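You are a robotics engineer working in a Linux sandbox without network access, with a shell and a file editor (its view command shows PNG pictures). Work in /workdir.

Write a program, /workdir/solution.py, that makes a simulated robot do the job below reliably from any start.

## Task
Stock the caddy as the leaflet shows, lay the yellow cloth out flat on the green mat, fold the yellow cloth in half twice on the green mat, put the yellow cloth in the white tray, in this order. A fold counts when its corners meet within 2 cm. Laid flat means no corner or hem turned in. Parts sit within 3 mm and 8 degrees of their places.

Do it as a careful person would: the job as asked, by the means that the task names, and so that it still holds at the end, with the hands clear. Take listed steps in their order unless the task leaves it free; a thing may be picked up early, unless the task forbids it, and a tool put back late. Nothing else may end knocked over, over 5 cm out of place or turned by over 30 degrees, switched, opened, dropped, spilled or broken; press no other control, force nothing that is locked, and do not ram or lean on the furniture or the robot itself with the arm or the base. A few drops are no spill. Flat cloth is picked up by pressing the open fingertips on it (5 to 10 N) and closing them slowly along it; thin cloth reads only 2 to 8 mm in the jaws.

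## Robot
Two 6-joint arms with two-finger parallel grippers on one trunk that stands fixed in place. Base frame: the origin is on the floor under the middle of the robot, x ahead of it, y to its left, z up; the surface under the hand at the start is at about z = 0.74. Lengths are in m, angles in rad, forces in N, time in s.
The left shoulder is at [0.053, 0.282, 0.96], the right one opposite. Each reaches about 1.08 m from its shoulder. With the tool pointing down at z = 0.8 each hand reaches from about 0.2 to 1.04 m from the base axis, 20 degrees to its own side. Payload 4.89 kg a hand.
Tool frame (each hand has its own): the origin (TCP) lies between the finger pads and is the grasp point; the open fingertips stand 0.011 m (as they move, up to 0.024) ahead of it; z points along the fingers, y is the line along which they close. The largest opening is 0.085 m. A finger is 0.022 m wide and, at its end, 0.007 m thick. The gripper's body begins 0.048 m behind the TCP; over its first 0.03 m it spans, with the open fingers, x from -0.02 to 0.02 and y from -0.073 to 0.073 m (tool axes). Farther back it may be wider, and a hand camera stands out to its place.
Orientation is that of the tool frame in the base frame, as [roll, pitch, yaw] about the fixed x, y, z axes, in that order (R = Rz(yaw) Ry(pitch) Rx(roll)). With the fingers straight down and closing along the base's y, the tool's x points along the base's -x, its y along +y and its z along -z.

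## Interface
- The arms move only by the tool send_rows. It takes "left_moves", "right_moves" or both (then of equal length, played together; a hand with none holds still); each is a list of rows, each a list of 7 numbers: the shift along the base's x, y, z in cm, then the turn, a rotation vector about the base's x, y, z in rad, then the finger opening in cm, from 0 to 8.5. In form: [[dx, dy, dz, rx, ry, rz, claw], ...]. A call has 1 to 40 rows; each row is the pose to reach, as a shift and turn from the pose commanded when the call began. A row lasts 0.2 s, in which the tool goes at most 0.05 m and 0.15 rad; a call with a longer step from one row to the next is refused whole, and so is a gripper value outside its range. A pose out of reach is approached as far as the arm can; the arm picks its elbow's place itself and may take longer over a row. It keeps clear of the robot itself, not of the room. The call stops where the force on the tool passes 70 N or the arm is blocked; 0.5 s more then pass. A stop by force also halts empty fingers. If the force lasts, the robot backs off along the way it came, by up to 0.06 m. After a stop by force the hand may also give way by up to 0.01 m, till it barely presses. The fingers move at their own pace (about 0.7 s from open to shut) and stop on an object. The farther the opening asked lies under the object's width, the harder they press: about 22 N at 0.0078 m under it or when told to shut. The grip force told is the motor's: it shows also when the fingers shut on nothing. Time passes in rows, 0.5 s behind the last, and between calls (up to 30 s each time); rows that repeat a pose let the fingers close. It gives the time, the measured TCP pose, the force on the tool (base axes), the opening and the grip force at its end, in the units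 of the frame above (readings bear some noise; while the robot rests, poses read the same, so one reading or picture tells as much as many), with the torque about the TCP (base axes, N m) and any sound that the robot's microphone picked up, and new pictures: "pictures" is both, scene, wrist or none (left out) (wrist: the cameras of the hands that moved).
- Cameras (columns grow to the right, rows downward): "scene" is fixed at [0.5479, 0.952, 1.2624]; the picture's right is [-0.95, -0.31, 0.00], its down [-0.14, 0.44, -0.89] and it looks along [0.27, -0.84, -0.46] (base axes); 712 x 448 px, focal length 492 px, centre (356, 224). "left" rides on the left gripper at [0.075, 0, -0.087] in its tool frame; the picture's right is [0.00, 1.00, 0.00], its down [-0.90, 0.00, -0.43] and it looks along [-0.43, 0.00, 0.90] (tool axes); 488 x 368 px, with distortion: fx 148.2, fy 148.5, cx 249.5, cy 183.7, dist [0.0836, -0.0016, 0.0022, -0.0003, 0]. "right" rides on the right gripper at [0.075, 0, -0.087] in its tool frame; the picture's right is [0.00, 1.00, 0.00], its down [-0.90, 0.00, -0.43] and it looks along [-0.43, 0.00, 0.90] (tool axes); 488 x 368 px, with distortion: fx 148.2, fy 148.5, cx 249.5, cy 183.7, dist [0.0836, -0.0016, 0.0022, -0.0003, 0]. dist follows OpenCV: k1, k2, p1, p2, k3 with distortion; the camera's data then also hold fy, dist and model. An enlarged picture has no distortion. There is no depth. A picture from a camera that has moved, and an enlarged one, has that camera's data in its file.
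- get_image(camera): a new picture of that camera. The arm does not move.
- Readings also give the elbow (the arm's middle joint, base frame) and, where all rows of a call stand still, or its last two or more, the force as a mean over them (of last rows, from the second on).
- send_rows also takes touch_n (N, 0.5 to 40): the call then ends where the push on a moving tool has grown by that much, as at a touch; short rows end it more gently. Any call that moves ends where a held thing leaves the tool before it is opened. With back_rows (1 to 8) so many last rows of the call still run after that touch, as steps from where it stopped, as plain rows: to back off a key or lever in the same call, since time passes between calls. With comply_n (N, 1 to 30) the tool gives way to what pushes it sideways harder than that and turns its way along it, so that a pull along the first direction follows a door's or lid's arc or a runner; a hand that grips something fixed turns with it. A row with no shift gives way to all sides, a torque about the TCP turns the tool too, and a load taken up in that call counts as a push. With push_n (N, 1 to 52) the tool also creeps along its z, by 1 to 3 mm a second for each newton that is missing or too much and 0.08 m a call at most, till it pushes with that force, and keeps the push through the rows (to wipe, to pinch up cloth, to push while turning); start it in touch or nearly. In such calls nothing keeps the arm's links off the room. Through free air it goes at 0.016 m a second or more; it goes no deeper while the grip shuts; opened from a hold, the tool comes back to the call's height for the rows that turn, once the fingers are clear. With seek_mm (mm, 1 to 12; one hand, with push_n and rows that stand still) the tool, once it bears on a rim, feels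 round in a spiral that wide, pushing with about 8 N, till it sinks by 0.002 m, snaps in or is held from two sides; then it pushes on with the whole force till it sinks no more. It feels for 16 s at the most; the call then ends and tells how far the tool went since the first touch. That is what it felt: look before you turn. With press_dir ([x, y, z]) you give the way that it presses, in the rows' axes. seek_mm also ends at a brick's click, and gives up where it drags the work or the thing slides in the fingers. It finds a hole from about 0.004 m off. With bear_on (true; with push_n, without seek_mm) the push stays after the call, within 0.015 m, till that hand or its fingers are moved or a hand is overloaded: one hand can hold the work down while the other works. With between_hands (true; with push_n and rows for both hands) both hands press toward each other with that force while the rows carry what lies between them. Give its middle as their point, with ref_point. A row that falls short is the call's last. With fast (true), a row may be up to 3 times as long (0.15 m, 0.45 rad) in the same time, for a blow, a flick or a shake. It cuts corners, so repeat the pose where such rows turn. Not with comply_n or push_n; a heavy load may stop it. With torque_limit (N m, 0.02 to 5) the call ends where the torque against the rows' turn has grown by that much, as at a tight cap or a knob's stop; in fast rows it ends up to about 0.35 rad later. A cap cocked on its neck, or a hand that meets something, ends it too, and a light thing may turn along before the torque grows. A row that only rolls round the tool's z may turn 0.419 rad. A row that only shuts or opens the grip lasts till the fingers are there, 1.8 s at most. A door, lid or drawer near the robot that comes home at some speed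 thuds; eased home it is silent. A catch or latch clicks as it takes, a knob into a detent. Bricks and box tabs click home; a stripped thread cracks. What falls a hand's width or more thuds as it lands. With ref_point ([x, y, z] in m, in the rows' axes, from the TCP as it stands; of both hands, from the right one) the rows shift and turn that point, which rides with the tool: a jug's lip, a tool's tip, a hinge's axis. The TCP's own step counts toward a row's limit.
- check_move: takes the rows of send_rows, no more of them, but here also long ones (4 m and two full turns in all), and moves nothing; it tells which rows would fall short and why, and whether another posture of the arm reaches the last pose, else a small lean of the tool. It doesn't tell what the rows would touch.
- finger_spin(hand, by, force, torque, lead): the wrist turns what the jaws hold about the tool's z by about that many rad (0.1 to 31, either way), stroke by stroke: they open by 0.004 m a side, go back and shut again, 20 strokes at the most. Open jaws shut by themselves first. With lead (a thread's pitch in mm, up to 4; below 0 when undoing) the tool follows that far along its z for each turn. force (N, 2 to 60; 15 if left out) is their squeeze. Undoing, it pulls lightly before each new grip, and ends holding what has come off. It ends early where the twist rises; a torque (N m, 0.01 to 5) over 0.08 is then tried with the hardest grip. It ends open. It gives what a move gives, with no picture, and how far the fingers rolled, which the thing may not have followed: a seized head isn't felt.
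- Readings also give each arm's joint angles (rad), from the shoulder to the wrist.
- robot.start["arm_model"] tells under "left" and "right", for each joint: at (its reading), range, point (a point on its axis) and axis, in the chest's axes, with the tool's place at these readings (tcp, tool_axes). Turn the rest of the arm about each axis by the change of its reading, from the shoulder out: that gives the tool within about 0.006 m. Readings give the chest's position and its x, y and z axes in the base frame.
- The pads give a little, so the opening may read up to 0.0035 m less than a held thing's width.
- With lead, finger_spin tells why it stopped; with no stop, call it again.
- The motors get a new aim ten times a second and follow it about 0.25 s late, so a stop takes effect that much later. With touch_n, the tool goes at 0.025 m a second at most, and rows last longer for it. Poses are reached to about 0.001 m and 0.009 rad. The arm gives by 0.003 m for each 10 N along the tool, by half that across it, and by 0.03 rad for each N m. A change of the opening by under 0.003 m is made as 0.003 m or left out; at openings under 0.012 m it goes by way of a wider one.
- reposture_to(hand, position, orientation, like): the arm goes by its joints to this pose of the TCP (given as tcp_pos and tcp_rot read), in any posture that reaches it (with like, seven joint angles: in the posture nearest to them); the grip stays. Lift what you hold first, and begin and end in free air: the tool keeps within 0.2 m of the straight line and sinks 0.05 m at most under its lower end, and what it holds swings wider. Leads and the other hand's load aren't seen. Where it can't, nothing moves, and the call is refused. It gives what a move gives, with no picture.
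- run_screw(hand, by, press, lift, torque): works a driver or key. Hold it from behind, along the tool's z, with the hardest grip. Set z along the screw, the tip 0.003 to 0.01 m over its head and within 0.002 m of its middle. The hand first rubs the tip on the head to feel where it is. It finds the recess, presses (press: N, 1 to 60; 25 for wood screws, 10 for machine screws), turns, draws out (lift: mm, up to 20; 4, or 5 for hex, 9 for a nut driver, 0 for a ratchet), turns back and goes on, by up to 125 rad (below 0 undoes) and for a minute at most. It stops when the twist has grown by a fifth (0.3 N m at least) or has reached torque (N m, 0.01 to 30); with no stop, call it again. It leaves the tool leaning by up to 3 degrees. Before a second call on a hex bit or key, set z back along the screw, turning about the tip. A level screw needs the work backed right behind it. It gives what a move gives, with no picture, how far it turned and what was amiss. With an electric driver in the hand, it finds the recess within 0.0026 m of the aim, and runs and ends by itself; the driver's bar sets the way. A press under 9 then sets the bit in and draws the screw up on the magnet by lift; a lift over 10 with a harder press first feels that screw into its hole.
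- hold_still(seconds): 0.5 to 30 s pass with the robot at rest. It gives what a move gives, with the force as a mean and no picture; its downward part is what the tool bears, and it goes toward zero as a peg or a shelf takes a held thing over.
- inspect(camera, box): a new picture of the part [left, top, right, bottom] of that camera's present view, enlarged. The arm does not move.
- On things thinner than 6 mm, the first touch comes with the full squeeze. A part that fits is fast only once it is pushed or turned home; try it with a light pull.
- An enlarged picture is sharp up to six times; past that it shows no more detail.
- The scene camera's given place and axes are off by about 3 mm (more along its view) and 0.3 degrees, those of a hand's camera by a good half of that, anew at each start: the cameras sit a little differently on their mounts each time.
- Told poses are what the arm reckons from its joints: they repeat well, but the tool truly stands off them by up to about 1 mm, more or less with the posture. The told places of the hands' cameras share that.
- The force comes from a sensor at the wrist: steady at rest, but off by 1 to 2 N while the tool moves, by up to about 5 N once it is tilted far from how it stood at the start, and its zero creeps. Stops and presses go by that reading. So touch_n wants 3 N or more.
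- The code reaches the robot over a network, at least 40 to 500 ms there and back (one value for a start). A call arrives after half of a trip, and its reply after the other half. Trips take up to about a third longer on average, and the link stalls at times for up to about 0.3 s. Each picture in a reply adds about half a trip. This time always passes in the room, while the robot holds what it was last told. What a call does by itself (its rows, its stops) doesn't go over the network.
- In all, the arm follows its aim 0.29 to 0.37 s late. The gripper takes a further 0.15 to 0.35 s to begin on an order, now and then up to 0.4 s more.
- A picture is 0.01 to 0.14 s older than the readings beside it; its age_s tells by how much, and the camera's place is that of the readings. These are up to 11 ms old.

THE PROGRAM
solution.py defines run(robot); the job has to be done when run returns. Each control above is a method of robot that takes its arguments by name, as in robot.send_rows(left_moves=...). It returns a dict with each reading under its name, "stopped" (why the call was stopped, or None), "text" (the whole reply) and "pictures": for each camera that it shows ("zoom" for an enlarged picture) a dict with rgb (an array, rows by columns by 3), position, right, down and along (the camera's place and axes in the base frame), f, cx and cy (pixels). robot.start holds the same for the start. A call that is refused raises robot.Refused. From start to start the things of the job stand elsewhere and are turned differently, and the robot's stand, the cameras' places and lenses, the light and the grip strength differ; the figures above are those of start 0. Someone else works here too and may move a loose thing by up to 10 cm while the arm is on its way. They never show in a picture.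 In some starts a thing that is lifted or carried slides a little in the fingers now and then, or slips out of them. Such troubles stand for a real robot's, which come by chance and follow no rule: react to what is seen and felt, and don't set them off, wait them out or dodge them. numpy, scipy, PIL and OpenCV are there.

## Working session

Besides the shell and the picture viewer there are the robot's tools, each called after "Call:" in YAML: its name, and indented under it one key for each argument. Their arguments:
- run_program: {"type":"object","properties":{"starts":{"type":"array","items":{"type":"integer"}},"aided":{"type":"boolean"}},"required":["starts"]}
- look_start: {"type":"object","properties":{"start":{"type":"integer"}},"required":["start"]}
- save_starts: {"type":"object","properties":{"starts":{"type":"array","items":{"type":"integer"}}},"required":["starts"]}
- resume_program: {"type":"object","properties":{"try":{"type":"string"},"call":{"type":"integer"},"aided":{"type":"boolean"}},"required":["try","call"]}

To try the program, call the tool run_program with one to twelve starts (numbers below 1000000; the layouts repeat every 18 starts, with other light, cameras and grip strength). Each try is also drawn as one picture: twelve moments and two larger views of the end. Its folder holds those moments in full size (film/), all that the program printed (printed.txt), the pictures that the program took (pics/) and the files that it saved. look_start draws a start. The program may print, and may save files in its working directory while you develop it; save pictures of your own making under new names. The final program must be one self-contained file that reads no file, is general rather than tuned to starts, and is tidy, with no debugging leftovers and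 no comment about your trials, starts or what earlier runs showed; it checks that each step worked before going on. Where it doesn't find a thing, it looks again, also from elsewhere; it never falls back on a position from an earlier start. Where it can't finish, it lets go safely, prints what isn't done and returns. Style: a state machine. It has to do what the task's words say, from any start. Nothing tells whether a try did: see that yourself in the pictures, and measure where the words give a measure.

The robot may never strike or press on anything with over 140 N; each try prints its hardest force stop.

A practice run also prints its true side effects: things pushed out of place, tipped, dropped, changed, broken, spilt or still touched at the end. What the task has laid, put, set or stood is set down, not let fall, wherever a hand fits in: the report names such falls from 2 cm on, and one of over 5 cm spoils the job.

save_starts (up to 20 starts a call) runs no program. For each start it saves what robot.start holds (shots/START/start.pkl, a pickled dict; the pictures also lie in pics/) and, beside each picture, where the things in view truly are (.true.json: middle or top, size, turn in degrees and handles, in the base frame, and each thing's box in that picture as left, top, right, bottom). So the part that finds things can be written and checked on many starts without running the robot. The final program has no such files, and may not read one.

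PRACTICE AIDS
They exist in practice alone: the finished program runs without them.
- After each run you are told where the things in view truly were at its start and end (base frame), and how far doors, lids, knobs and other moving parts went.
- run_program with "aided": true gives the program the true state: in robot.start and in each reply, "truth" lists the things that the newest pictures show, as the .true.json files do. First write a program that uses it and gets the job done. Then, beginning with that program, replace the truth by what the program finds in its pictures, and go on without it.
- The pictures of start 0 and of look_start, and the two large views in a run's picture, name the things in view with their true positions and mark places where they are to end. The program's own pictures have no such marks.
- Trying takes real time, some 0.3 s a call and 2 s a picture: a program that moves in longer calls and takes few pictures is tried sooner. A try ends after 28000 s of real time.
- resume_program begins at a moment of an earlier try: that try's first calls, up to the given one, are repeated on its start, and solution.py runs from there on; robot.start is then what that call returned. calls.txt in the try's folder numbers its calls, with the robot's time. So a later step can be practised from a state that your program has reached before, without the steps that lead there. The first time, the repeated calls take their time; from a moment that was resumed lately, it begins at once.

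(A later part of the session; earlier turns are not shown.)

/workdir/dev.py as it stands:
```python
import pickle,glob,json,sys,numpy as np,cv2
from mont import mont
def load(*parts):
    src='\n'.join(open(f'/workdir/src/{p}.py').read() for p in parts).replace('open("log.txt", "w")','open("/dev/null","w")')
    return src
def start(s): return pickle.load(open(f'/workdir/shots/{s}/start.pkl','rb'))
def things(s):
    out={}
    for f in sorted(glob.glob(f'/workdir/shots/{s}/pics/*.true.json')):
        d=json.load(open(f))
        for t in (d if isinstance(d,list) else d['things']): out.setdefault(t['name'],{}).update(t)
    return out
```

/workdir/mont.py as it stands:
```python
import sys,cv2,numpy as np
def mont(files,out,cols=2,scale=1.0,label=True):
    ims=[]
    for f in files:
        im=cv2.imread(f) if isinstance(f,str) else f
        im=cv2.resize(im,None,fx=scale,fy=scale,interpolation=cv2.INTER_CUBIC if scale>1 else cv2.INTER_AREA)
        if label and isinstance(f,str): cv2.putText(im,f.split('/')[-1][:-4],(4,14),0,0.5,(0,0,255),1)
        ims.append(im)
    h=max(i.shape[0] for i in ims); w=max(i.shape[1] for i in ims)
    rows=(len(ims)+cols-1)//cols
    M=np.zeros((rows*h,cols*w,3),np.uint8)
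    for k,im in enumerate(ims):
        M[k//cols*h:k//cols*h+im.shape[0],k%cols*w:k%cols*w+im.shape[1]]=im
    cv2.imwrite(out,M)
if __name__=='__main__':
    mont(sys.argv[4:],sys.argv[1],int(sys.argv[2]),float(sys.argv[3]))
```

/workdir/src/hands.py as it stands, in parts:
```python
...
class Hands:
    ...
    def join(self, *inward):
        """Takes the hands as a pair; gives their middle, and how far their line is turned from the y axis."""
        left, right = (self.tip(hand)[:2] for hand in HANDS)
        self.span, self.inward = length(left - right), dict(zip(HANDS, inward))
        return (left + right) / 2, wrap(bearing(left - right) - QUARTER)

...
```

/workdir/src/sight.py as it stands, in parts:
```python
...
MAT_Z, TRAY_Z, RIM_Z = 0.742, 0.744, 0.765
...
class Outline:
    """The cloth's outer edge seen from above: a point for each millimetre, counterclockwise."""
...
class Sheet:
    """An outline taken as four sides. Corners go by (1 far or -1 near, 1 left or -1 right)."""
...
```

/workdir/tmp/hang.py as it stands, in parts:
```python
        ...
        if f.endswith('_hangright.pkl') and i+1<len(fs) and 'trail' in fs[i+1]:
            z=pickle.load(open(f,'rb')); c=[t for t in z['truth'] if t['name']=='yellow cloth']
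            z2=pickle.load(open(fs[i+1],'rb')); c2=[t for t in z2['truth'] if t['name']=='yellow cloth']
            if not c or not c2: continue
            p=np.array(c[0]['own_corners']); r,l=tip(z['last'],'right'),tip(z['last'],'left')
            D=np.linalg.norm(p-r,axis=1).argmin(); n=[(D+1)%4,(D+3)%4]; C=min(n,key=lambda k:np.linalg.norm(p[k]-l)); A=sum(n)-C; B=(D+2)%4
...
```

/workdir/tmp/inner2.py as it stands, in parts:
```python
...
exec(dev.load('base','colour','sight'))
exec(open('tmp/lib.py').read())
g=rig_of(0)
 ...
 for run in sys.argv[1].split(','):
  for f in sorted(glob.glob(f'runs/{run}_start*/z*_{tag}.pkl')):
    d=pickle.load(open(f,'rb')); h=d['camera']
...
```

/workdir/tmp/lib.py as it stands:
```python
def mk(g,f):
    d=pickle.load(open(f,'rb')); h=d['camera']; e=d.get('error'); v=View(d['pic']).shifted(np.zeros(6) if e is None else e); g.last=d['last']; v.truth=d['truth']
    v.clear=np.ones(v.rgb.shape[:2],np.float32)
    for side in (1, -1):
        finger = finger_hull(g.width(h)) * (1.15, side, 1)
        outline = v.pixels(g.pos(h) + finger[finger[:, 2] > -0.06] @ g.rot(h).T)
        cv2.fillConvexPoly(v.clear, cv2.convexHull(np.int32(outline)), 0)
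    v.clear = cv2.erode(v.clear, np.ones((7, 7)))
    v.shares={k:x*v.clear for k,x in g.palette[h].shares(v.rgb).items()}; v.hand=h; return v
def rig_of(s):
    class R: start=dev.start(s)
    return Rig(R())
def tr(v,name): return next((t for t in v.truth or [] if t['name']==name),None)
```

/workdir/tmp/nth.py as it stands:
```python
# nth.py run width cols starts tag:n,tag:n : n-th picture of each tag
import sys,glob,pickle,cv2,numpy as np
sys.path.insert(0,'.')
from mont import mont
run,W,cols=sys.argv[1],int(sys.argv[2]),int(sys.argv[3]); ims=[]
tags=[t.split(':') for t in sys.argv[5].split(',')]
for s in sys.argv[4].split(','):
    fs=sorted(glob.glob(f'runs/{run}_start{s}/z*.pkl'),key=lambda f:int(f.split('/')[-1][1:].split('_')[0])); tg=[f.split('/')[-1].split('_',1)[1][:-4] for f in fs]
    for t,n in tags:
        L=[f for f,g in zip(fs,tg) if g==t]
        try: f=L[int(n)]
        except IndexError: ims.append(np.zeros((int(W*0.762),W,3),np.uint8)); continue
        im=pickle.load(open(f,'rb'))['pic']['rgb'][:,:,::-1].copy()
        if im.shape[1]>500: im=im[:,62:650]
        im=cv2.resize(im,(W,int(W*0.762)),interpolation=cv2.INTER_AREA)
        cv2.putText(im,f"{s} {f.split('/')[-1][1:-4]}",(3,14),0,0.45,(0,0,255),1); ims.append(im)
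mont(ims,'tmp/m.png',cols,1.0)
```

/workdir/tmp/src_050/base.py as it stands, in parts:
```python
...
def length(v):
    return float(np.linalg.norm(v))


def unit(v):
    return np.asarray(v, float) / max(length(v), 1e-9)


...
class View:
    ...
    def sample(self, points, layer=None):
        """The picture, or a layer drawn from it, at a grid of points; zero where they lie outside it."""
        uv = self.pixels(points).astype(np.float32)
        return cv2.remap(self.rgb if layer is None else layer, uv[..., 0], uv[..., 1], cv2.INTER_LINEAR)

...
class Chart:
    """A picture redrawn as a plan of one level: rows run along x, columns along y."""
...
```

View /workdir/tmp/m.png

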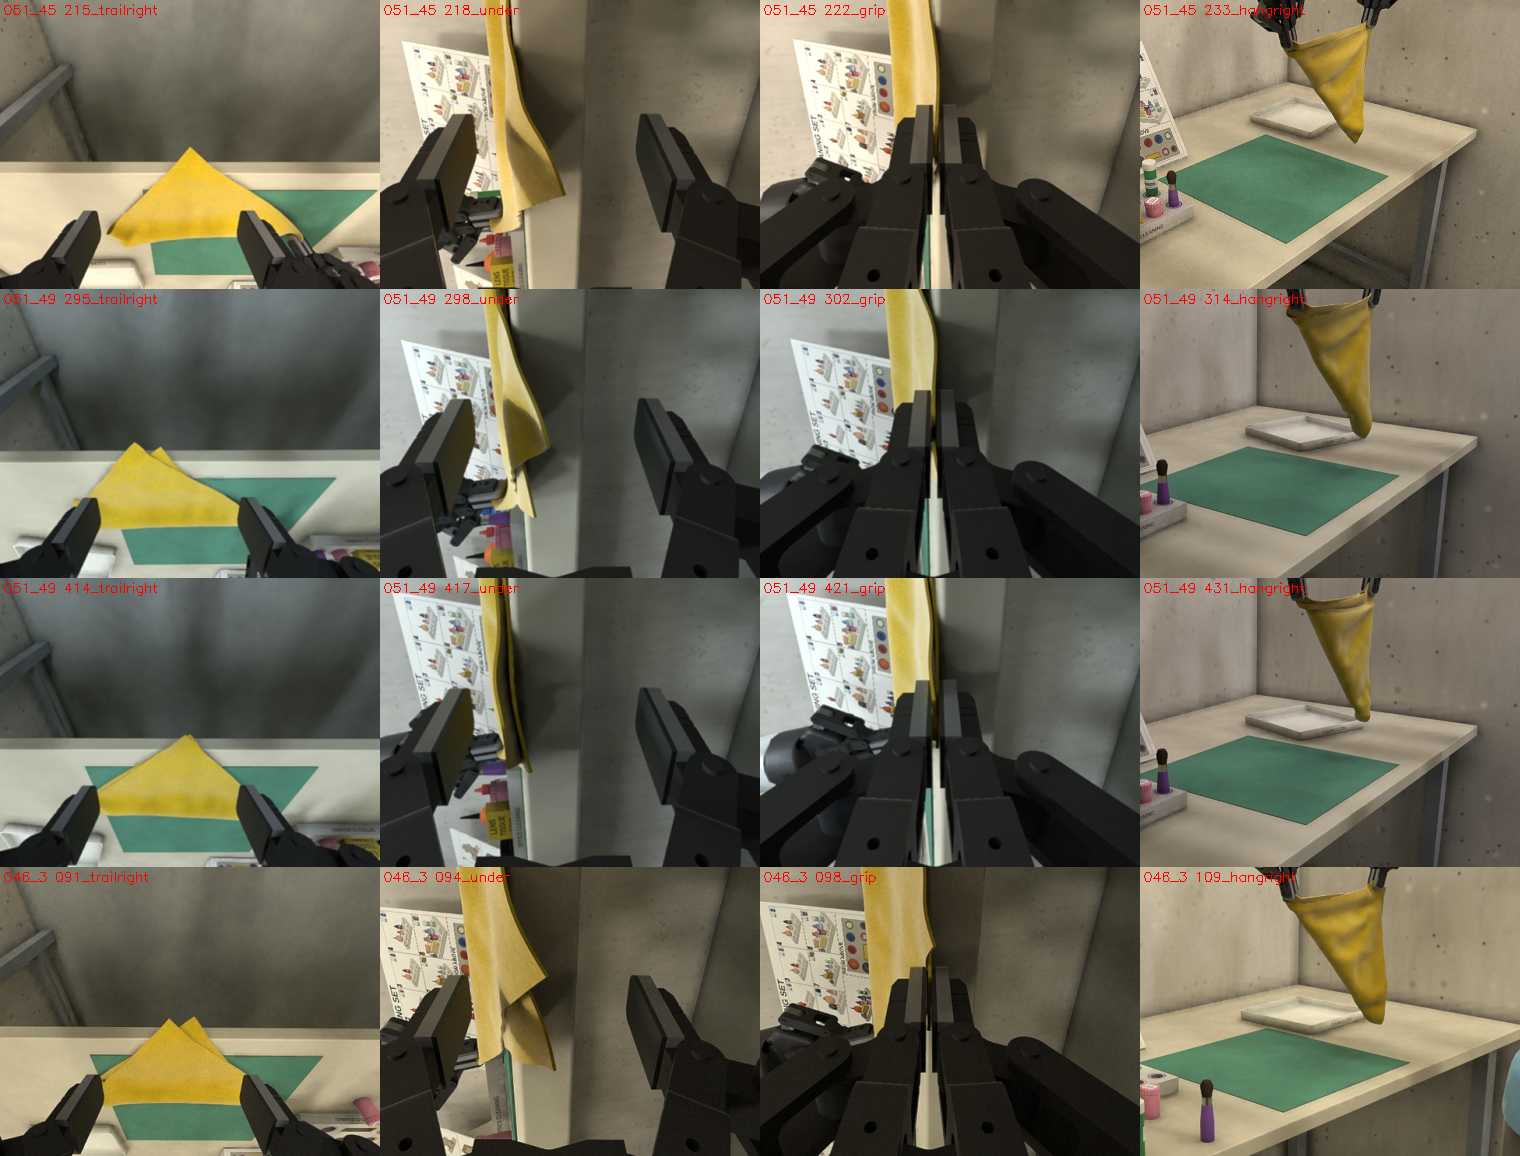

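```bash
cd /workdir && python3 tmp/fa.py 051 32,43,45,47,52,53,54,56,59,60,64; for s in 43 47 56 64 53 60; do echo $s; grep "^SHEET\|^RES f\|^OVER\|^EDGE {'left.*right\|^STRAY\|^RES tray" runs/051_start$s/log.txt | tail -13 | cut -c1-170; done; python3 tmp/nth.py 051 380 4 43,47,56,64 flat:-1,fold1:-1,grip:-1,fold2:-1
```

```text
32 len296 tofar148 drift0.2 len297 tofar149 drift1.5 | top-bottom near [-5.  5.  2.] far [-6.  1.  1.] ['0.0023', '0.0023'] SPAN F 0.2775
43 len295 tofar150 drift0.0 len296 tofar151 drift0.1 | top-bottom near [-17.   5.   1.] far [-11.  13.   0.] ['0.0024', '0.0024'] SPAN F 0.2779
45 len297 tofar147 drift0.3 len293 tofar147 drift1.0 | top-bottom near [-5.  1.  5.] far [-7.  0.  2.] ['0.0024', '0.0024'] SPAN F 0.2769
47 len295 tofar147 drift-0.5 len292 tofar144 drift0.3 | top-bottom near [-14.  16.  -3.] far [-3.  1.  2.] ['0.0024', '0.0024'] SPAN F 0.2772
52 len295 tofar145 drift0.5 len297 tofar146 drift0.2 | top-bottom near [2. 2. 4.] far [-3.  1.  1.] ['0.0023', '0.0023'] SPAN F 0.2778
53 len293 tofar145 drift-0.2 len294 tofar143 drift0.2 | top-bottom near [-4.  2.  1.] far [-10.  -3.   2.] ['0.0025', '0.0025'] SPAN F 0.2754
54 len299 tofar146 drift-1.0 len297 tofar147 drift-0.2 | top-bottom near [-5.  2.  8.] far [ 0. -1.  4.] ['0.0025', '0.0025'] SPAN F 0.2755
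56 len296 tofar147 drift0.1 len294 tofar145 drift0.5 | top-bottom near [-5.  3.  3.] far [-7. -5. 13.] ['0.0025', '0.0025'] SPAN F 0.2803
59 len294 tofar146 drift0.0 len296 tofar145 drift0.8 | top-bottom near [-3.  9.  4.] far [-3. -2.  2.] ['0.0024', '0.0024'] SPAN F 0.2783
60 len294 tofar149 drift0.2 len296 tofar146 drift0.6 | top-bottom near [-6.  6.  0.] far [-5.  1.  2.] ['0.0023', '0.0023'] SPAN F 0.2785
64 len297 tofar147 drift0.1 len294 tofar144 drift0.5 | top-bottom near [-2.  0.  0.] far [-8.  2.  1.] ['0.0024', '0.0024'] SPAN F 0.2785
43
RES flat [292, 295, 296, 298, 416, 420] [[0.718, -0.172, 0.743], [1.014, -0.162, 0.743], [1.003, 0.136, 0.744], [0.708, 0.12, 0.749]] 1.0 0.749
SHEET Sheet([ 0.859 -0.017] L[294. 295. 296. 294.] a[90, 87, 97, 88] g[1.7 1.6 4.5 0.4] r0.6)
STRAY [0.0184]
RES fold1 [17, 18, 278, 289, 295, 306] [[0.925, 0.058, 0.743], [0.914, 0.071, 0.743], [0.619, 0.067, 0.73], [0.636, 0.062, 0.729]] 0.51 0.765
SHEET Sheet([ 0.771 -0.003] L[144. 302. 150. 293.] a[77, 122, 95, 95] g[ 0.4 10.9  4.9  3.9] r0.8)
STRAY [0.0249]
OVER [0.0222 0.0169]
EDGE {'left': 0.0024, 'right': 0.0032} 1.1 0.0
RES fold2 [9, 16, 21, 23, 24, 32] [[0.923, 0.059, 0.743], [0.909, 0.077, 0.743], [0.918, 0.079, 0.743], [0.897, 0.075, 0.753]] 0.26 0.764
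SHEET Sheet([0.845 0.001] L[150. 151. 148. 146.] a[82, 96, 86, 86] g[0.5 4.  2.1 2.9] r1.2)
STRAY [0.016]
RES tray [8, 16, 22, 23, 28, 37] [[0.948, -0.26, 0.745], [0.93, -0.274, 0.745], [0.934, -0.267, 0.747], [0.934, -0.293, 0.756]] 0.26 0.769
STRAY [0.0295]
47
RES flat [291, 292, 295, 297, 413, 418] [[0.67, -0.17, 0.743], [0.962, -0.161, 0.743], [0.955, 0.136, 0.743], [0.66, 0.121, 0.743]] 1.0 0.751
SHEET Sheet([ 0.814 -0.015] L[296. 295. 292. 296.] a[95, 93, 92, 88] g[3.3 2.7 5.6 1.7] r0.7)
STRAY [0.0281]
RES fold1 [4, 21, 281, 284, 294, 297] [[0.868, 0.069, 0.743], [0.865, 0.07, 0.745], [0.571, 0.066, 0.737], [0.585, 0.05, 0.74]] 0.51 0.749
SHEET Sheet([ 0.723 -0.003] L[147. 294. 148. 291.] a[82, 90, 92, 90] g[1.4 4.1 4.2 2.6] r0.7)
STRAY [0.0245]
OVER [0.0224 0.0155]
EDGE {'left': 0.0029, 'right': 0.0024} 1.1 0.0
RES fold2 [3, 9, 11, 17, 25, 26] [[0.865, 0.068, 0.743], [0.863, 0.07, 0.744], [0.887, 0.079, 0.743], [0.874, 0.069, 0.745]] 0.29 0.761
SHEET Sheet([0.814 0.   ] L[156. 158. 151. 155.] a[95, 105, 90, 91] g[6.1 5.3 2.4 1. ] r1.5)
56
STRAY [0.025]
SHEET Sheet([ 0.816 -0.017] L[297. 297. 296. 293.] a[85, 98, 91, 90] g[0.3 3.  2.  0.4] r0.5)
STRAY [0.0253]
RES fold1 [7, 16, 281, 286, 287, 291] [[0.576, 0.071, 0.727], [0.86, 0.067, 0.756], [0.867, 0.072, 0.743], [0.581, 0.068, 0.724]] 0.5 0.756
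SHEET Sheet([0.722 0.   ] L[147. 292. 146. 298.] a[80, 90, 100, 105] g[1.6 2.8 6.4 8.5] r0.5)
STRAY [0.0232]
OVER [0.0188 0.0221]
EDGE {'left': 0.0112, 'right': 0.0107} 1.1 0.0
RES fold2 [5, 14, 14, 17, 19, 24] [[0.872, 0.073, 0.757], [0.862, 0.07, 0.748], [0.862, 0.071, 0.743], [0.863, 0.069, 0.767]] 0.27 0.767
SHEET Sheet([0.804 0.002] L[152. 152. 150. 147.] a[115, 92, 90, 87] g[7.7 1.9 1.4 0.9] r0.6)
STRAY [0.0181]
RES tray [6, 12, 14, 16, 17, 20] [[0.92, -0.309, 0.758], [0.925, -0.318, 0.751], [0.923, -0.319, 0.745], [0.927, -0.321, 0.765]] 0.26 0.767
STRAY [0.0249]
64
RES flat [293, 294, 297, 298, 416, 419] [[1.011, 0.079, 0.743], [0.714, 0.079, 0.743], [0.716, -0.219, 0.743], [1.01, -0.214, 0.743]] 1.0 0.746
SHEET Sheet([ 0.864 -0.069] L[295. 295. 296. 298.] a[100, 89, 90, 93] g[5.9 2.7 1.1 2.3] r0.6)
STRAY [0.0209]
RES fold1 [2, 8, 286, 288, 293, 295] [[0.624, 0.018, 0.727], [0.626, 0.018, 0.727], [0.919, 0.019, 0.743], [0.911, 0.021, 0.744]] 0.52 0.752
SHEET Sheet([ 0.774 -0.053] L[148. 290. 147. 295.] a[83, 94, 87, 97] g[2.1 4.7 4.5 7. ] r1.3)
STRAY [0.0197]
OVER [0.0146 0.02  ]
EDGE {'left': 0.0032, 'right': 0.0024} 1.1 0.0
RES fold2 [2, 8, 10, 10, 15, 16] [[0.93, 0.022, 0.743], [0.923, 0.024, 0.746], [0.916, 0.018, 0.743], [0.914, 0.019, 0.744]] 0.27 0.763
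SHEET Sheet([ 0.856 -0.051] L[154. 153. 149. 143.] a[103, 96, 87, 87] g[4.7 5.6 0.8 0.3] r0.6)
STRAY [0.0224]
RES tray [4, 7, 9, 9, 11, 17] [[0.922, -0.32, 0.748], [0.916, -0.336, 0.749], [0.919, -0.328, 0.745], [0.921, -0.331, 0.747]] 0.26 0.765
STRAY [0.0213]
53
RES flat [291, 293, 294, 295, 410, 420] [[0.673, -0.169, 0.745], [0.668, 0.126, 0.753], [0.961, 0.137, 0.743], [0.967, -0.154, 0.743]] 1.0 0.753
SHEET Sheet([ 0.82  -0.015] L[294. 297. 294. 294.] a[103, 90, 96, 87] g[5.5 4.  1.4 2.2] r0.8)
STRAY [0.0223]
RES fold1 [5, 11, 284, 288, 294, 298] [[0.87, 0.073, 0.743], [0.576, 0.068, 0.73], [0.572, 0.07, 0.731], [0.86, 0.07, 0.745]] 0.51 0.754
SHEET Sheet([ 0.722 -0.   ] L[147. 298. 146. 295.] a[87, 90, 94, 97] g[0.2 2.3 6.5 3.5] r0.6)
STRAY [0.0207]
OVER [0.0229 0.0208]
EDGE {'left': 0.0025, 'right': 0.0025} 1.1 0.0
RES fold2 [4, 9, 12, 12, 14, 15] [[0.865, 0.073, 0.743], [0.864, 0.072, 0.758], [0.87, 0.077, 0.749], [0.862, 0.07, 0.744]] 0.27 0.763
SHEET Sheet([0.801 0.002] L[153. 146. 149. 147.] a[109, 90, 85, 91] g[5.3 0.7 0.7 1.4] r0.6)
STRAY [0.017]
RES tray [5, 9, 11, 22, 23, 27] [[0.865, -0.276, 0.745], [0.87, -0.297, 0.761], [0.869, -0.276, 0.755], [0.869, -0.279, 0.747]] 0.25 0.763
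STRAY [0.0223]
60
RES flat [293, 294, 296, 298, 415, 420] [[0.718, -0.166, 0.743], [1.014, -0.157, 0.743], [1.005, 0.141, 0.743], [0.711, 0.127, 0.743]] 1.0 0.751
SHEET Sheet([ 0.862 -0.01 ] L[295. 297. 294. 295.] a[93, 89, 97, 87] g[2.  2.4 7.1 0.6] r0.6)
STRAY [0.0175]
RES fold1 [5, 8, 290, 295, 296, 301] [[0.921, 0.069, 0.743], [0.916, 0.07, 0.745], [0.62, 0.069, 0.735], [0.626, 0.063, 0.735]] 0.52 0.761
SHEET Sheet([ 0.772 -0.002] L[149. 295. 147. 293.] a[99, 91, 90, 89] g[5.2 4.1 3.3 1.6] r0.6)
STRAY [0.0167]
OVER [0.0202 0.0179]
EDGE {'left': 0.0026, 'right': 0.0023} 1.1 0.0
RES fold2 [3, 8, 10, 11, 11, 13] [[0.917, 0.067, 0.743], [0.914, 0.068, 0.744], [0.925, 0.075, 0.745], [0.914, 0.075, 0.748]] 0.27 0.764
SHEET Sheet([ 0.853 -0.001] L[154. 150. 151. 147.] a[102, 94, 88, 91] g[6.  2.  2.  1.1] r0.6)
STRAY [0.0145]
RES tray [3, 3, 4, 18, 21, 21] [[0.944, -0.309, 0.745], [0.945, -0.312, 0.747], [0.944, -0.309, 0.748], [0.942, -0.33, 0.749]] 0.25 0.765
STRAY [0.0294]
```

View /workdir/tmp/m.png

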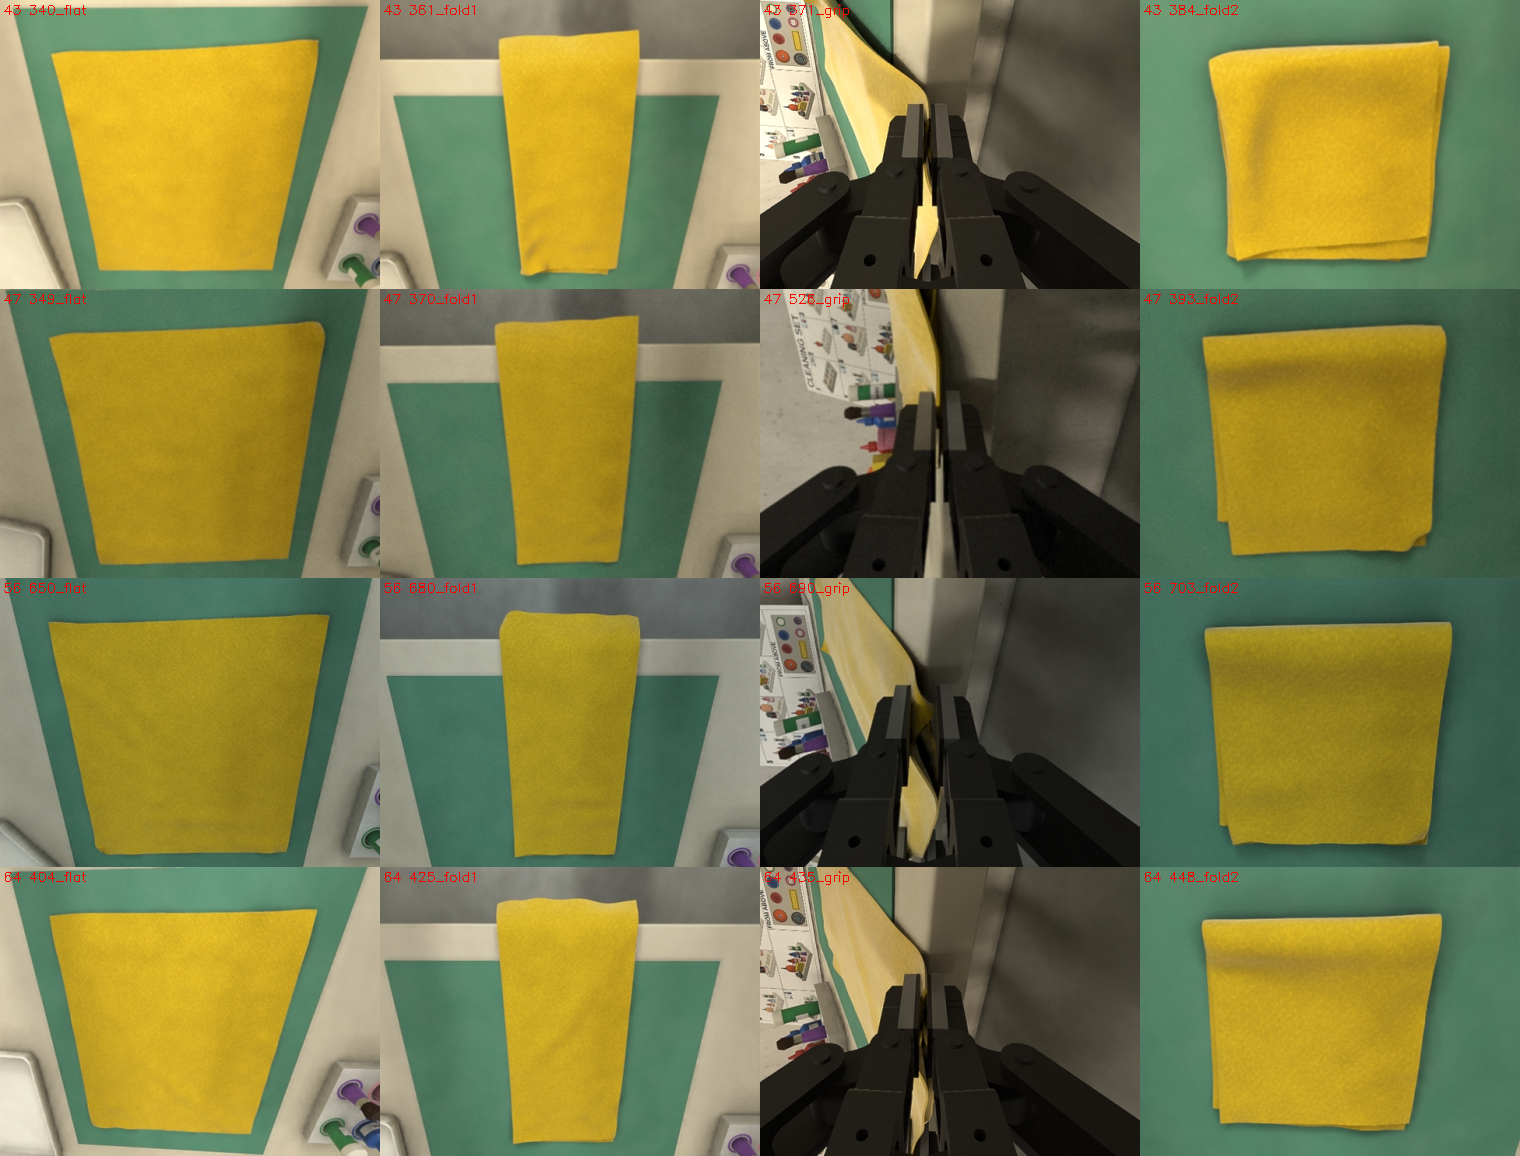

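```bash
cd /workdir && cat > tmp/top.py <<'EOF'
import sys; sys.path.insert(0,'.')
import dev,glob,pickle
exec(dev.load('base','colour','sight'))
exec(open('tmp/lib.py').read())
g=rig_of(0); tag=sys.argv[2]
def inset(o,K,n,a):
    depth,run=np.arange(0,0.045,0.0005),np.arange(0.02,0.055,0.001)
    best=[]
    for slant in np.arange(-0.24,0.25,0.04):
        p=K-(depth[:,None,None]+slant*(run[None,:,None]-0.02))*n-run[None,:,None]*a
        L=ndimage.map_coordinates(o.light,((p-o.chart.low)/o.chart.cell).transpose(2,0,1),order=1)
        best.append(ndimage.gaussian_filter1d(L.mean(1),1.5,order=1)*2)
    best=np.array(best); return best.max(0),best.argmax(0)
ims=[]
for run in sys.argv[1].split(','):
  for f in sorted(glob.glob(f'runs/{run}_start*/z*_{tag}.pkl')):
    d=pickle.load(open(f,'rb')); h=d['camera']
    v=mk(g,f); c=tr(v,'yellow cloth')
    p=np.array(c['own_corners']); gap=max(length(a-b) for a in p for b in p)
    m=np.array(c.get('middle') or c.get('centre'))[:2]
    o=Outline(Chart(v,m-0.14,m+0.14,MAT_Z+0.005),g.palette[h]); s=Sheet(o)
    key,ku,kv=((-1,1),(-1,-1),(1,1)) if tag=='tray' else ((1,1),(-1,1),(1,-1))
    K=s.corner[key]; u,w=unit(K-s.corner[ku]),unit(K-s.corner[kv])
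    p=p[np.argsort(p[:,2],kind='stable')]
    im=cv2.resize(v.sample(np.concatenate([K-np.arange(-0.015,0.075,0.0005)[:,None,None]*u-np.arange(-0.015,0.075,0.0005)[None,:,None]*w,np.full((180,180,1),MAT_Z+0.005)],-1))[:,:,::-1],(180,180))
    pl=np.zeros((180,70,3),np.uint8); out=[]
    for n,a,col in ((u,w,(0,255,0)),(w,u,(255,128,0))):
        r,k=inset(o,K,n,a)
        cv2.polylines(pl,[np.int32(np.c_[10+np.clip(r,-0.01,0.06)*1000,30+np.arange(90)])],False,col)
        peaks=[i for i in range(6,88) if r[i]==r[max(i-3,0):i+4].max() and r[i]>0.012]
        out.append(' '.join('%d:%.3f'%(i/2,r[i]) for i in peaks))
    for q in p: cv2.circle(im,(int(30+(K-q[:2])@w*2000),int(30+(K-q[:2])@u*2000)),2,(0,0,255),-1)
    print(f[5:].replace('start','').ljust(24),'gap %3d'%(gap*1000),'true u',np.round((K-p[:,:2])@u*1000).astype(int),'v',np.round((K-p[:,:2])@w*1000).astype(int),'| u',out[0],'| v',out[1])
    cv2.putText(im,f[5:16].replace('start','')+' %d'%(gap*1000),(60,170),0,0.45,(255,0,0),1); ims.append(np.hstack([im,pl]))
dev.mont(ims,'tmp/m.png',6,1.0)
EOF
python3 tmp/top.py 046,050,051 tray
```

```text
046_12/z204_tray.pkl     gap  13 true u [ 3  1  5 13] v [ 3  4 11 10] | u 11:0.031 | v 7:0.054
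046_14/z239_tray.pkl     gap  15 true u [-1 -1  2 10] v [-1  2 10  9] | u 10:0.054 19:0.015 | v 10:0.131
046_3/z337_tray.pkl      gap   9 true u [10  4  2  6] v [2 3 6 6] | u  | v 4:0.115 16:0.012 26:0.014 40:0.012
046_5/z347_tray.pkl      gap  10 true u [ 6 -1  1  6] v [ 5  7 11 10] | u  | v 5:0.121
046_7/z233_tray.pkl      gap  16 true u [ 3  2 -1 10] v [ 2  3 10 13] | u  | v 7:0.050
046_9/z236_tray.pkl      gap  24 true u [ 1  3  2 22] v [ 1  3  8 15] | u 19:0.017 22:0.016 | v 5:0.069 15:0.050
050_31/z238_tray.pkl     gap  20 true u [ 3 20  8 10] v [ 3 13 12  9] | u  | v 7:0.036
050_33/z249_tray.pkl     gap  19 true u [-2 -1 -1 15] v [2 2 6 6] | u 12:0.040 | v 4:0.052 13:0.013
050_34/z245_tray.pkl     gap  18 true u [-2  1 -3 15] v [0 0 6 4] | u 13:0.024 | v 5:0.094
050_34/z445_tray.pkl     gap  17 true u [ 3  7 -1 17] v [0 0 4 3] | u 16:0.029 | v 3:0.056
050_35/z237_tray.pkl     gap  18 true u [ 4  7 -1 17] v [2 4 3 4] | u  | v 
050_41/z254_tray.pkl     gap 137 true u [  3  13  14 121] v [10  2  3 93] | u 10:0.064 | v 3:0.022
050_42/z216_tray.pkl     gap  39 true u [36 30  1 17] v [-2 17 10 15] | u 17:0.014 | v 16:0.091 21:0.113
050_44/z232_tray.pkl     gap  19 true u [ 4  6  5 23] v [3 5 4 4] | u 18:0.035 | v 
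050_46/z229_tray.pkl     gap   9 true u [ 2 -1  6  2] v [2 4 2 3] | u  | v 
051_32/z370_tray.pkl     gap  12 true u [ 2  4  0 12] v [3 5 1 1] | u 9:0.069 30:0.014 34:0.015 36:0.016 | v 6:0.028 10:0.020 15:0.013 19:0.016 23:0.013 29:0.013 33:0.014 40:0.017
051_43/z408_tray.pkl     gap  37 true u [ 1 16  9 35] v [20  5  7 12] | u 5:0.067 26:0.057 | v 4:0.075 10:0.094
051_45/z503_tray.pkl     gap  19 true u [ 3  5  3 20] v [0 3 6 8] | u 14:0.038 | v 8:0.083 14:0.025
051_52/z540_tray.pkl     gap  13 true u [ 7  3 12  9] v [2 6 5 6] | u 7:0.030 | v 5:0.055
051_53/z441_tray.pkl     gap  26 true u [ 3  7  4 25] v [2 6 6 6] | u 18:0.066 | v 9:0.278 33:0.012
051_54/z514_tray.pkl     gap  10 true u [ 4  1  5 11] v [5 6 3 5] | u 6:0.064 | v 3:0.113 10:0.035
051_56/z733_tray.pkl     gap  20 true u [12 12  2 16] v [2 4 3 5] | u 9:0.107 | v 
051_59/z474_tray.pkl     gap  11 true u [ 4  3  2 11] v [6 8 0 2] | u 9:0.083 | v 
051_60/z439_tray.pkl     gap  21 true u [ 3  6  3 23] v [5 6 5 3] | u 19:0.072 | v 6:0.019
051_64/z472_tray.pkl     gap  17 true u [11 14  3 19] v [3 6 4 2] | u 15:0.053 | v 6:0.021 9:0.021
```

View /workdir/tmp/m.png

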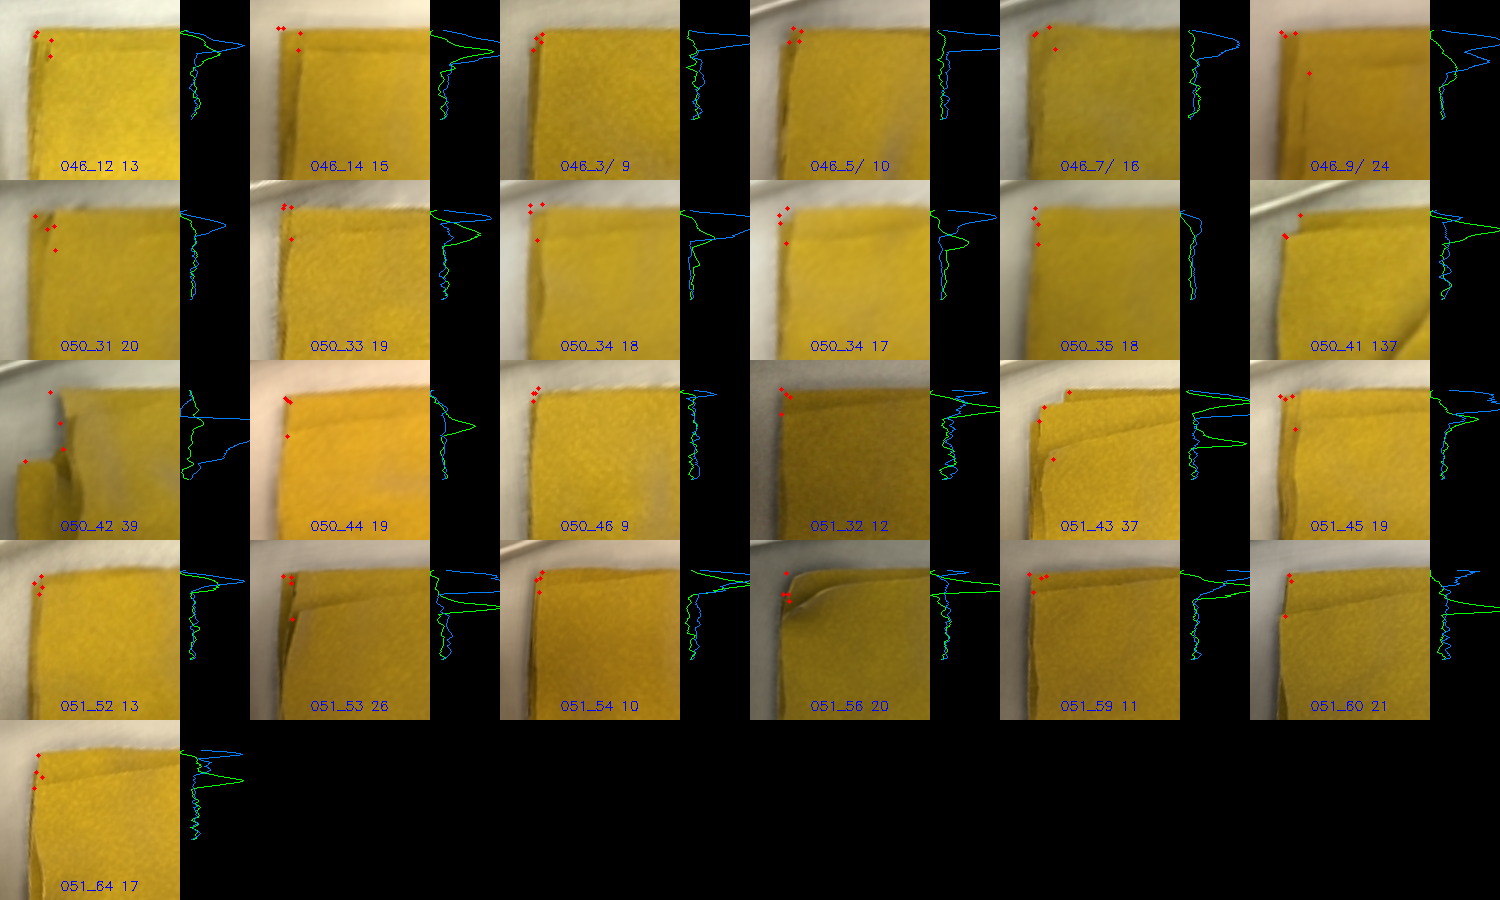

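```bash
cd /workdir && grep -h "^EDGE" runs/0{46,50,51}_start*/log.txt | grep -v "left.*right" | grep -o "0\.0[0-9]*}" | sort | uniq -c | paste -sd' '; grep -B0 "^EDGE {'left': 0.002[234]}" runs/0{46,50,51}_start*/log.txt; grep -h "^INTRAY" runs/051*/log.txt; python3 tmp/top.py 046,050,051 fold2 | cut -c1-150; python3 tmp/third.py 051 first_corner | cut -c1-90 | grep -v "overhang"
```

```text
      1 0.0013}       4 0.0014}      23 0.0015}      20 0.0016}      15 0.0017}       2 0.0018}      15 0.0019}      10 0.0021}       2 0.0022}       5 0.0024}       2 0.0025}       1 0.0029}      37 0.002}       1 0.0031}       1 0.0032}       1 0.0075}       1 0.0084}       1 0.0097}       1 0.0}
runs/050_start41/log.txt:EDGE {'left': 0.0022} 1.45 0.0078
--
runs/051_start47/log.txt:EDGE {'left': 0.0024} 1.45 0.0058
--
runs/051_start47/log.txt:EDGE {'left': 0.0024} 1.45 0.007
--
runs/051_start64/log.txt:EDGE {'left': 0.0024} 1.45 0.0064
INTRAY -0.0215 0.0185 (0.14297538995742798, 0.14015674591064453)
INTRAY -0.0174 0.0203 (0.1492103785276413, 0.15236686170101166)
INTRAY -0.0214 0.0188 (0.1403215080499649, 0.14739519357681274)
INTRAY -0.0113 0.0185 (0.1402001678943634, 0.14582011103630066)
INTRAY -0.0268 0.0187 (0.14673678576946259, 0.14364978671073914)
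INTRAY -0.014 0.0184 (0.14494849741458893, 0.14072705805301666)
INTRAY -0.0204 0.0193 (0.141238734126091, 0.1483524739742279)
INTRAY -0.0215 0.0196 (0.14513982832431793, 0.1457635462284088)
INTRAY -0.0195 0.0184 (0.14514797925949097, 0.14438870549201965)
INTRAY -0.0215 0.0192 (0.14514687657356262, 0.14355245232582092)
046_12/z179_fold2.pkl    gap   7 true u [-3 -2  0  2] v [2 1 2 2] | u  | v 
046_14/z214_fold2.pkl    gap   7 true u [-4 -2 -1  1] v [3 3 2 4] | u  | v 
046_15/z218_fold2.pkl    gap  29 true u [27  0  1 29] v [5 3 2 6] | u  | v 
046_3/z312_fold2.pkl     gap  11 true u [11  0  1  0] v [0 2 0 2] | u  | v 
046_5/z316_fold2.pkl     gap  12 true u [ 8 -3 -1  1] v [1 2 2 4] | u  | v 
046_7/z208_fold2.pkl     gap  11 true u [ 3  6 -1  3] v [ 0  0 -1  4] | u  | v 
046_9/z203_fold2.pkl     gap   9 true u [7 7 2 0] v [5 5 2 3] | u  | v 
050_31/z213_fold2.pkl    gap  15 true u [0 7 7 0] v [ 5 10  5  3] | u 6:0.095 | v 4:0.035
050_33/z224_fold2.pkl    gap  14 true u [ 0  4 -3  9] v [7 5 2 3] | u 8:0.128 | v 
050_34/z220_fold2.pkl    gap  13 true u [ 4  9  1 14] v [7 4 2 3] | u 10:0.154 | v 
050_34/z421_fold2.pkl    gap  15 true u [13  3 18 16] v [5 3 4 4] | u 16:0.161 41:0.013 | v 
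050_35/z212_fold2.pkl    gap  15 true u [ 7  9 -4  5] v [ 6  8 -1  0] | u 4:0.060 | v 39:0.014 42:0.014
050_36/z192_fold2.pkl    gap  14 true u [4 4 0 5] v [10  8  1  2] | u  | v 
050_37/z197_fold2.pkl    gap  20 true u [22 26  5 20] v [12  9  8  8] | u 10:0.111 | v 
050_41/z223_fold2.pkl    gap 132 true u [ -3   3   1 108] v [23 11  5 90] | u  | v 
050_42/z191_fold2.pkl    gap  15 true u [ 7  9 -1 13] v [ 4  5 -4  0] | u 8:0.070 | v 3:0.033
050_44/z208_fold2.pkl    gap  13 true u [ 3  6  1 13] v [ 9 10  2  2] | u 8:0.114 | v 
050_46/z205_fold2.pkl    gap  10 true u [-1 -2  0  2] v [ 3  5 -2 -1] | u  | v 
051_32/z346_fold2.pkl    gap  11 true u [ 5  8 -1  4] v [ 7  6 -1  0] | u  | v 
051_43/z384_fold2.pkl    gap  32 true u [-5  8 -1 21] v [19  1 -1  3] | u 17:0.127 | v 
051_45/z479_fold2.pkl    gap  11 true u [4 6 0 5] v [5 5 1 1] | u  | v 41:0.014
051_47/z393_fold2.pkl    gap  25 true u [24  2 26 15] v [12  1 10 11] | u  | v 
051_52/z516_fold2.pkl    gap  12 true u [ 6 -1  2  3] v [ 7 11  2  3] | u  | v 
051_53/z417_fold2.pkl    gap  15 true u [5 9 0 7] v [5 8 1 6] | u  | v 
051_54/z490_fold2.pkl    gap   7 true u [ 4  4 -1  2] v [7 8 2 3] | u  | v 
051_56/z703_fold2.pkl    gap  24 true u [16 16  6 15] v [6 7 4 8] | u  | v 
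051_59/z441_fold2.pkl    gap  11 true u [8 9 4 3] v [ 9 10  0  4] | u  | v 
051_60/z415_fold2.pkl    gap  13 true u [ 7 10 -1 10] v [9 8 1 1] | u 7:0.099 | v 
051_64/z448_fold2.pkl    gap  16 true u [ 1 15 17  8] v [3 7 6 1] | u 4:0.134 | v 
051_start49 STATE first_corner 354.1
    CORNER C([0.612 0.015] a80 b1.8 f4.0) 0.226
    FAIL first_corner the cloth hangs bunched
051_start53 STATE first_corner 277.0
    CORNER C([0.576 0.022] a82 b1.6 f2.5) 0.2129
    FAIL first_corner the cloth hangs bunched
051_start53 STATE first_corner 331.8
    CORNER C([0.549 0.08 ] a80 b3.9 f4.5) 0.2817
    CORNER C([0.571 0.066] a79 b5.8 f7.0) 0.2659
    FAIL first_corner the cloth hangs bunched
051_start64 STATE first_corner 265.4
    CORNER C([0.599 0.011] a71 b4.7 f6.5) 0.2489
    FAIL first_corner the cloth hangs bunched
```

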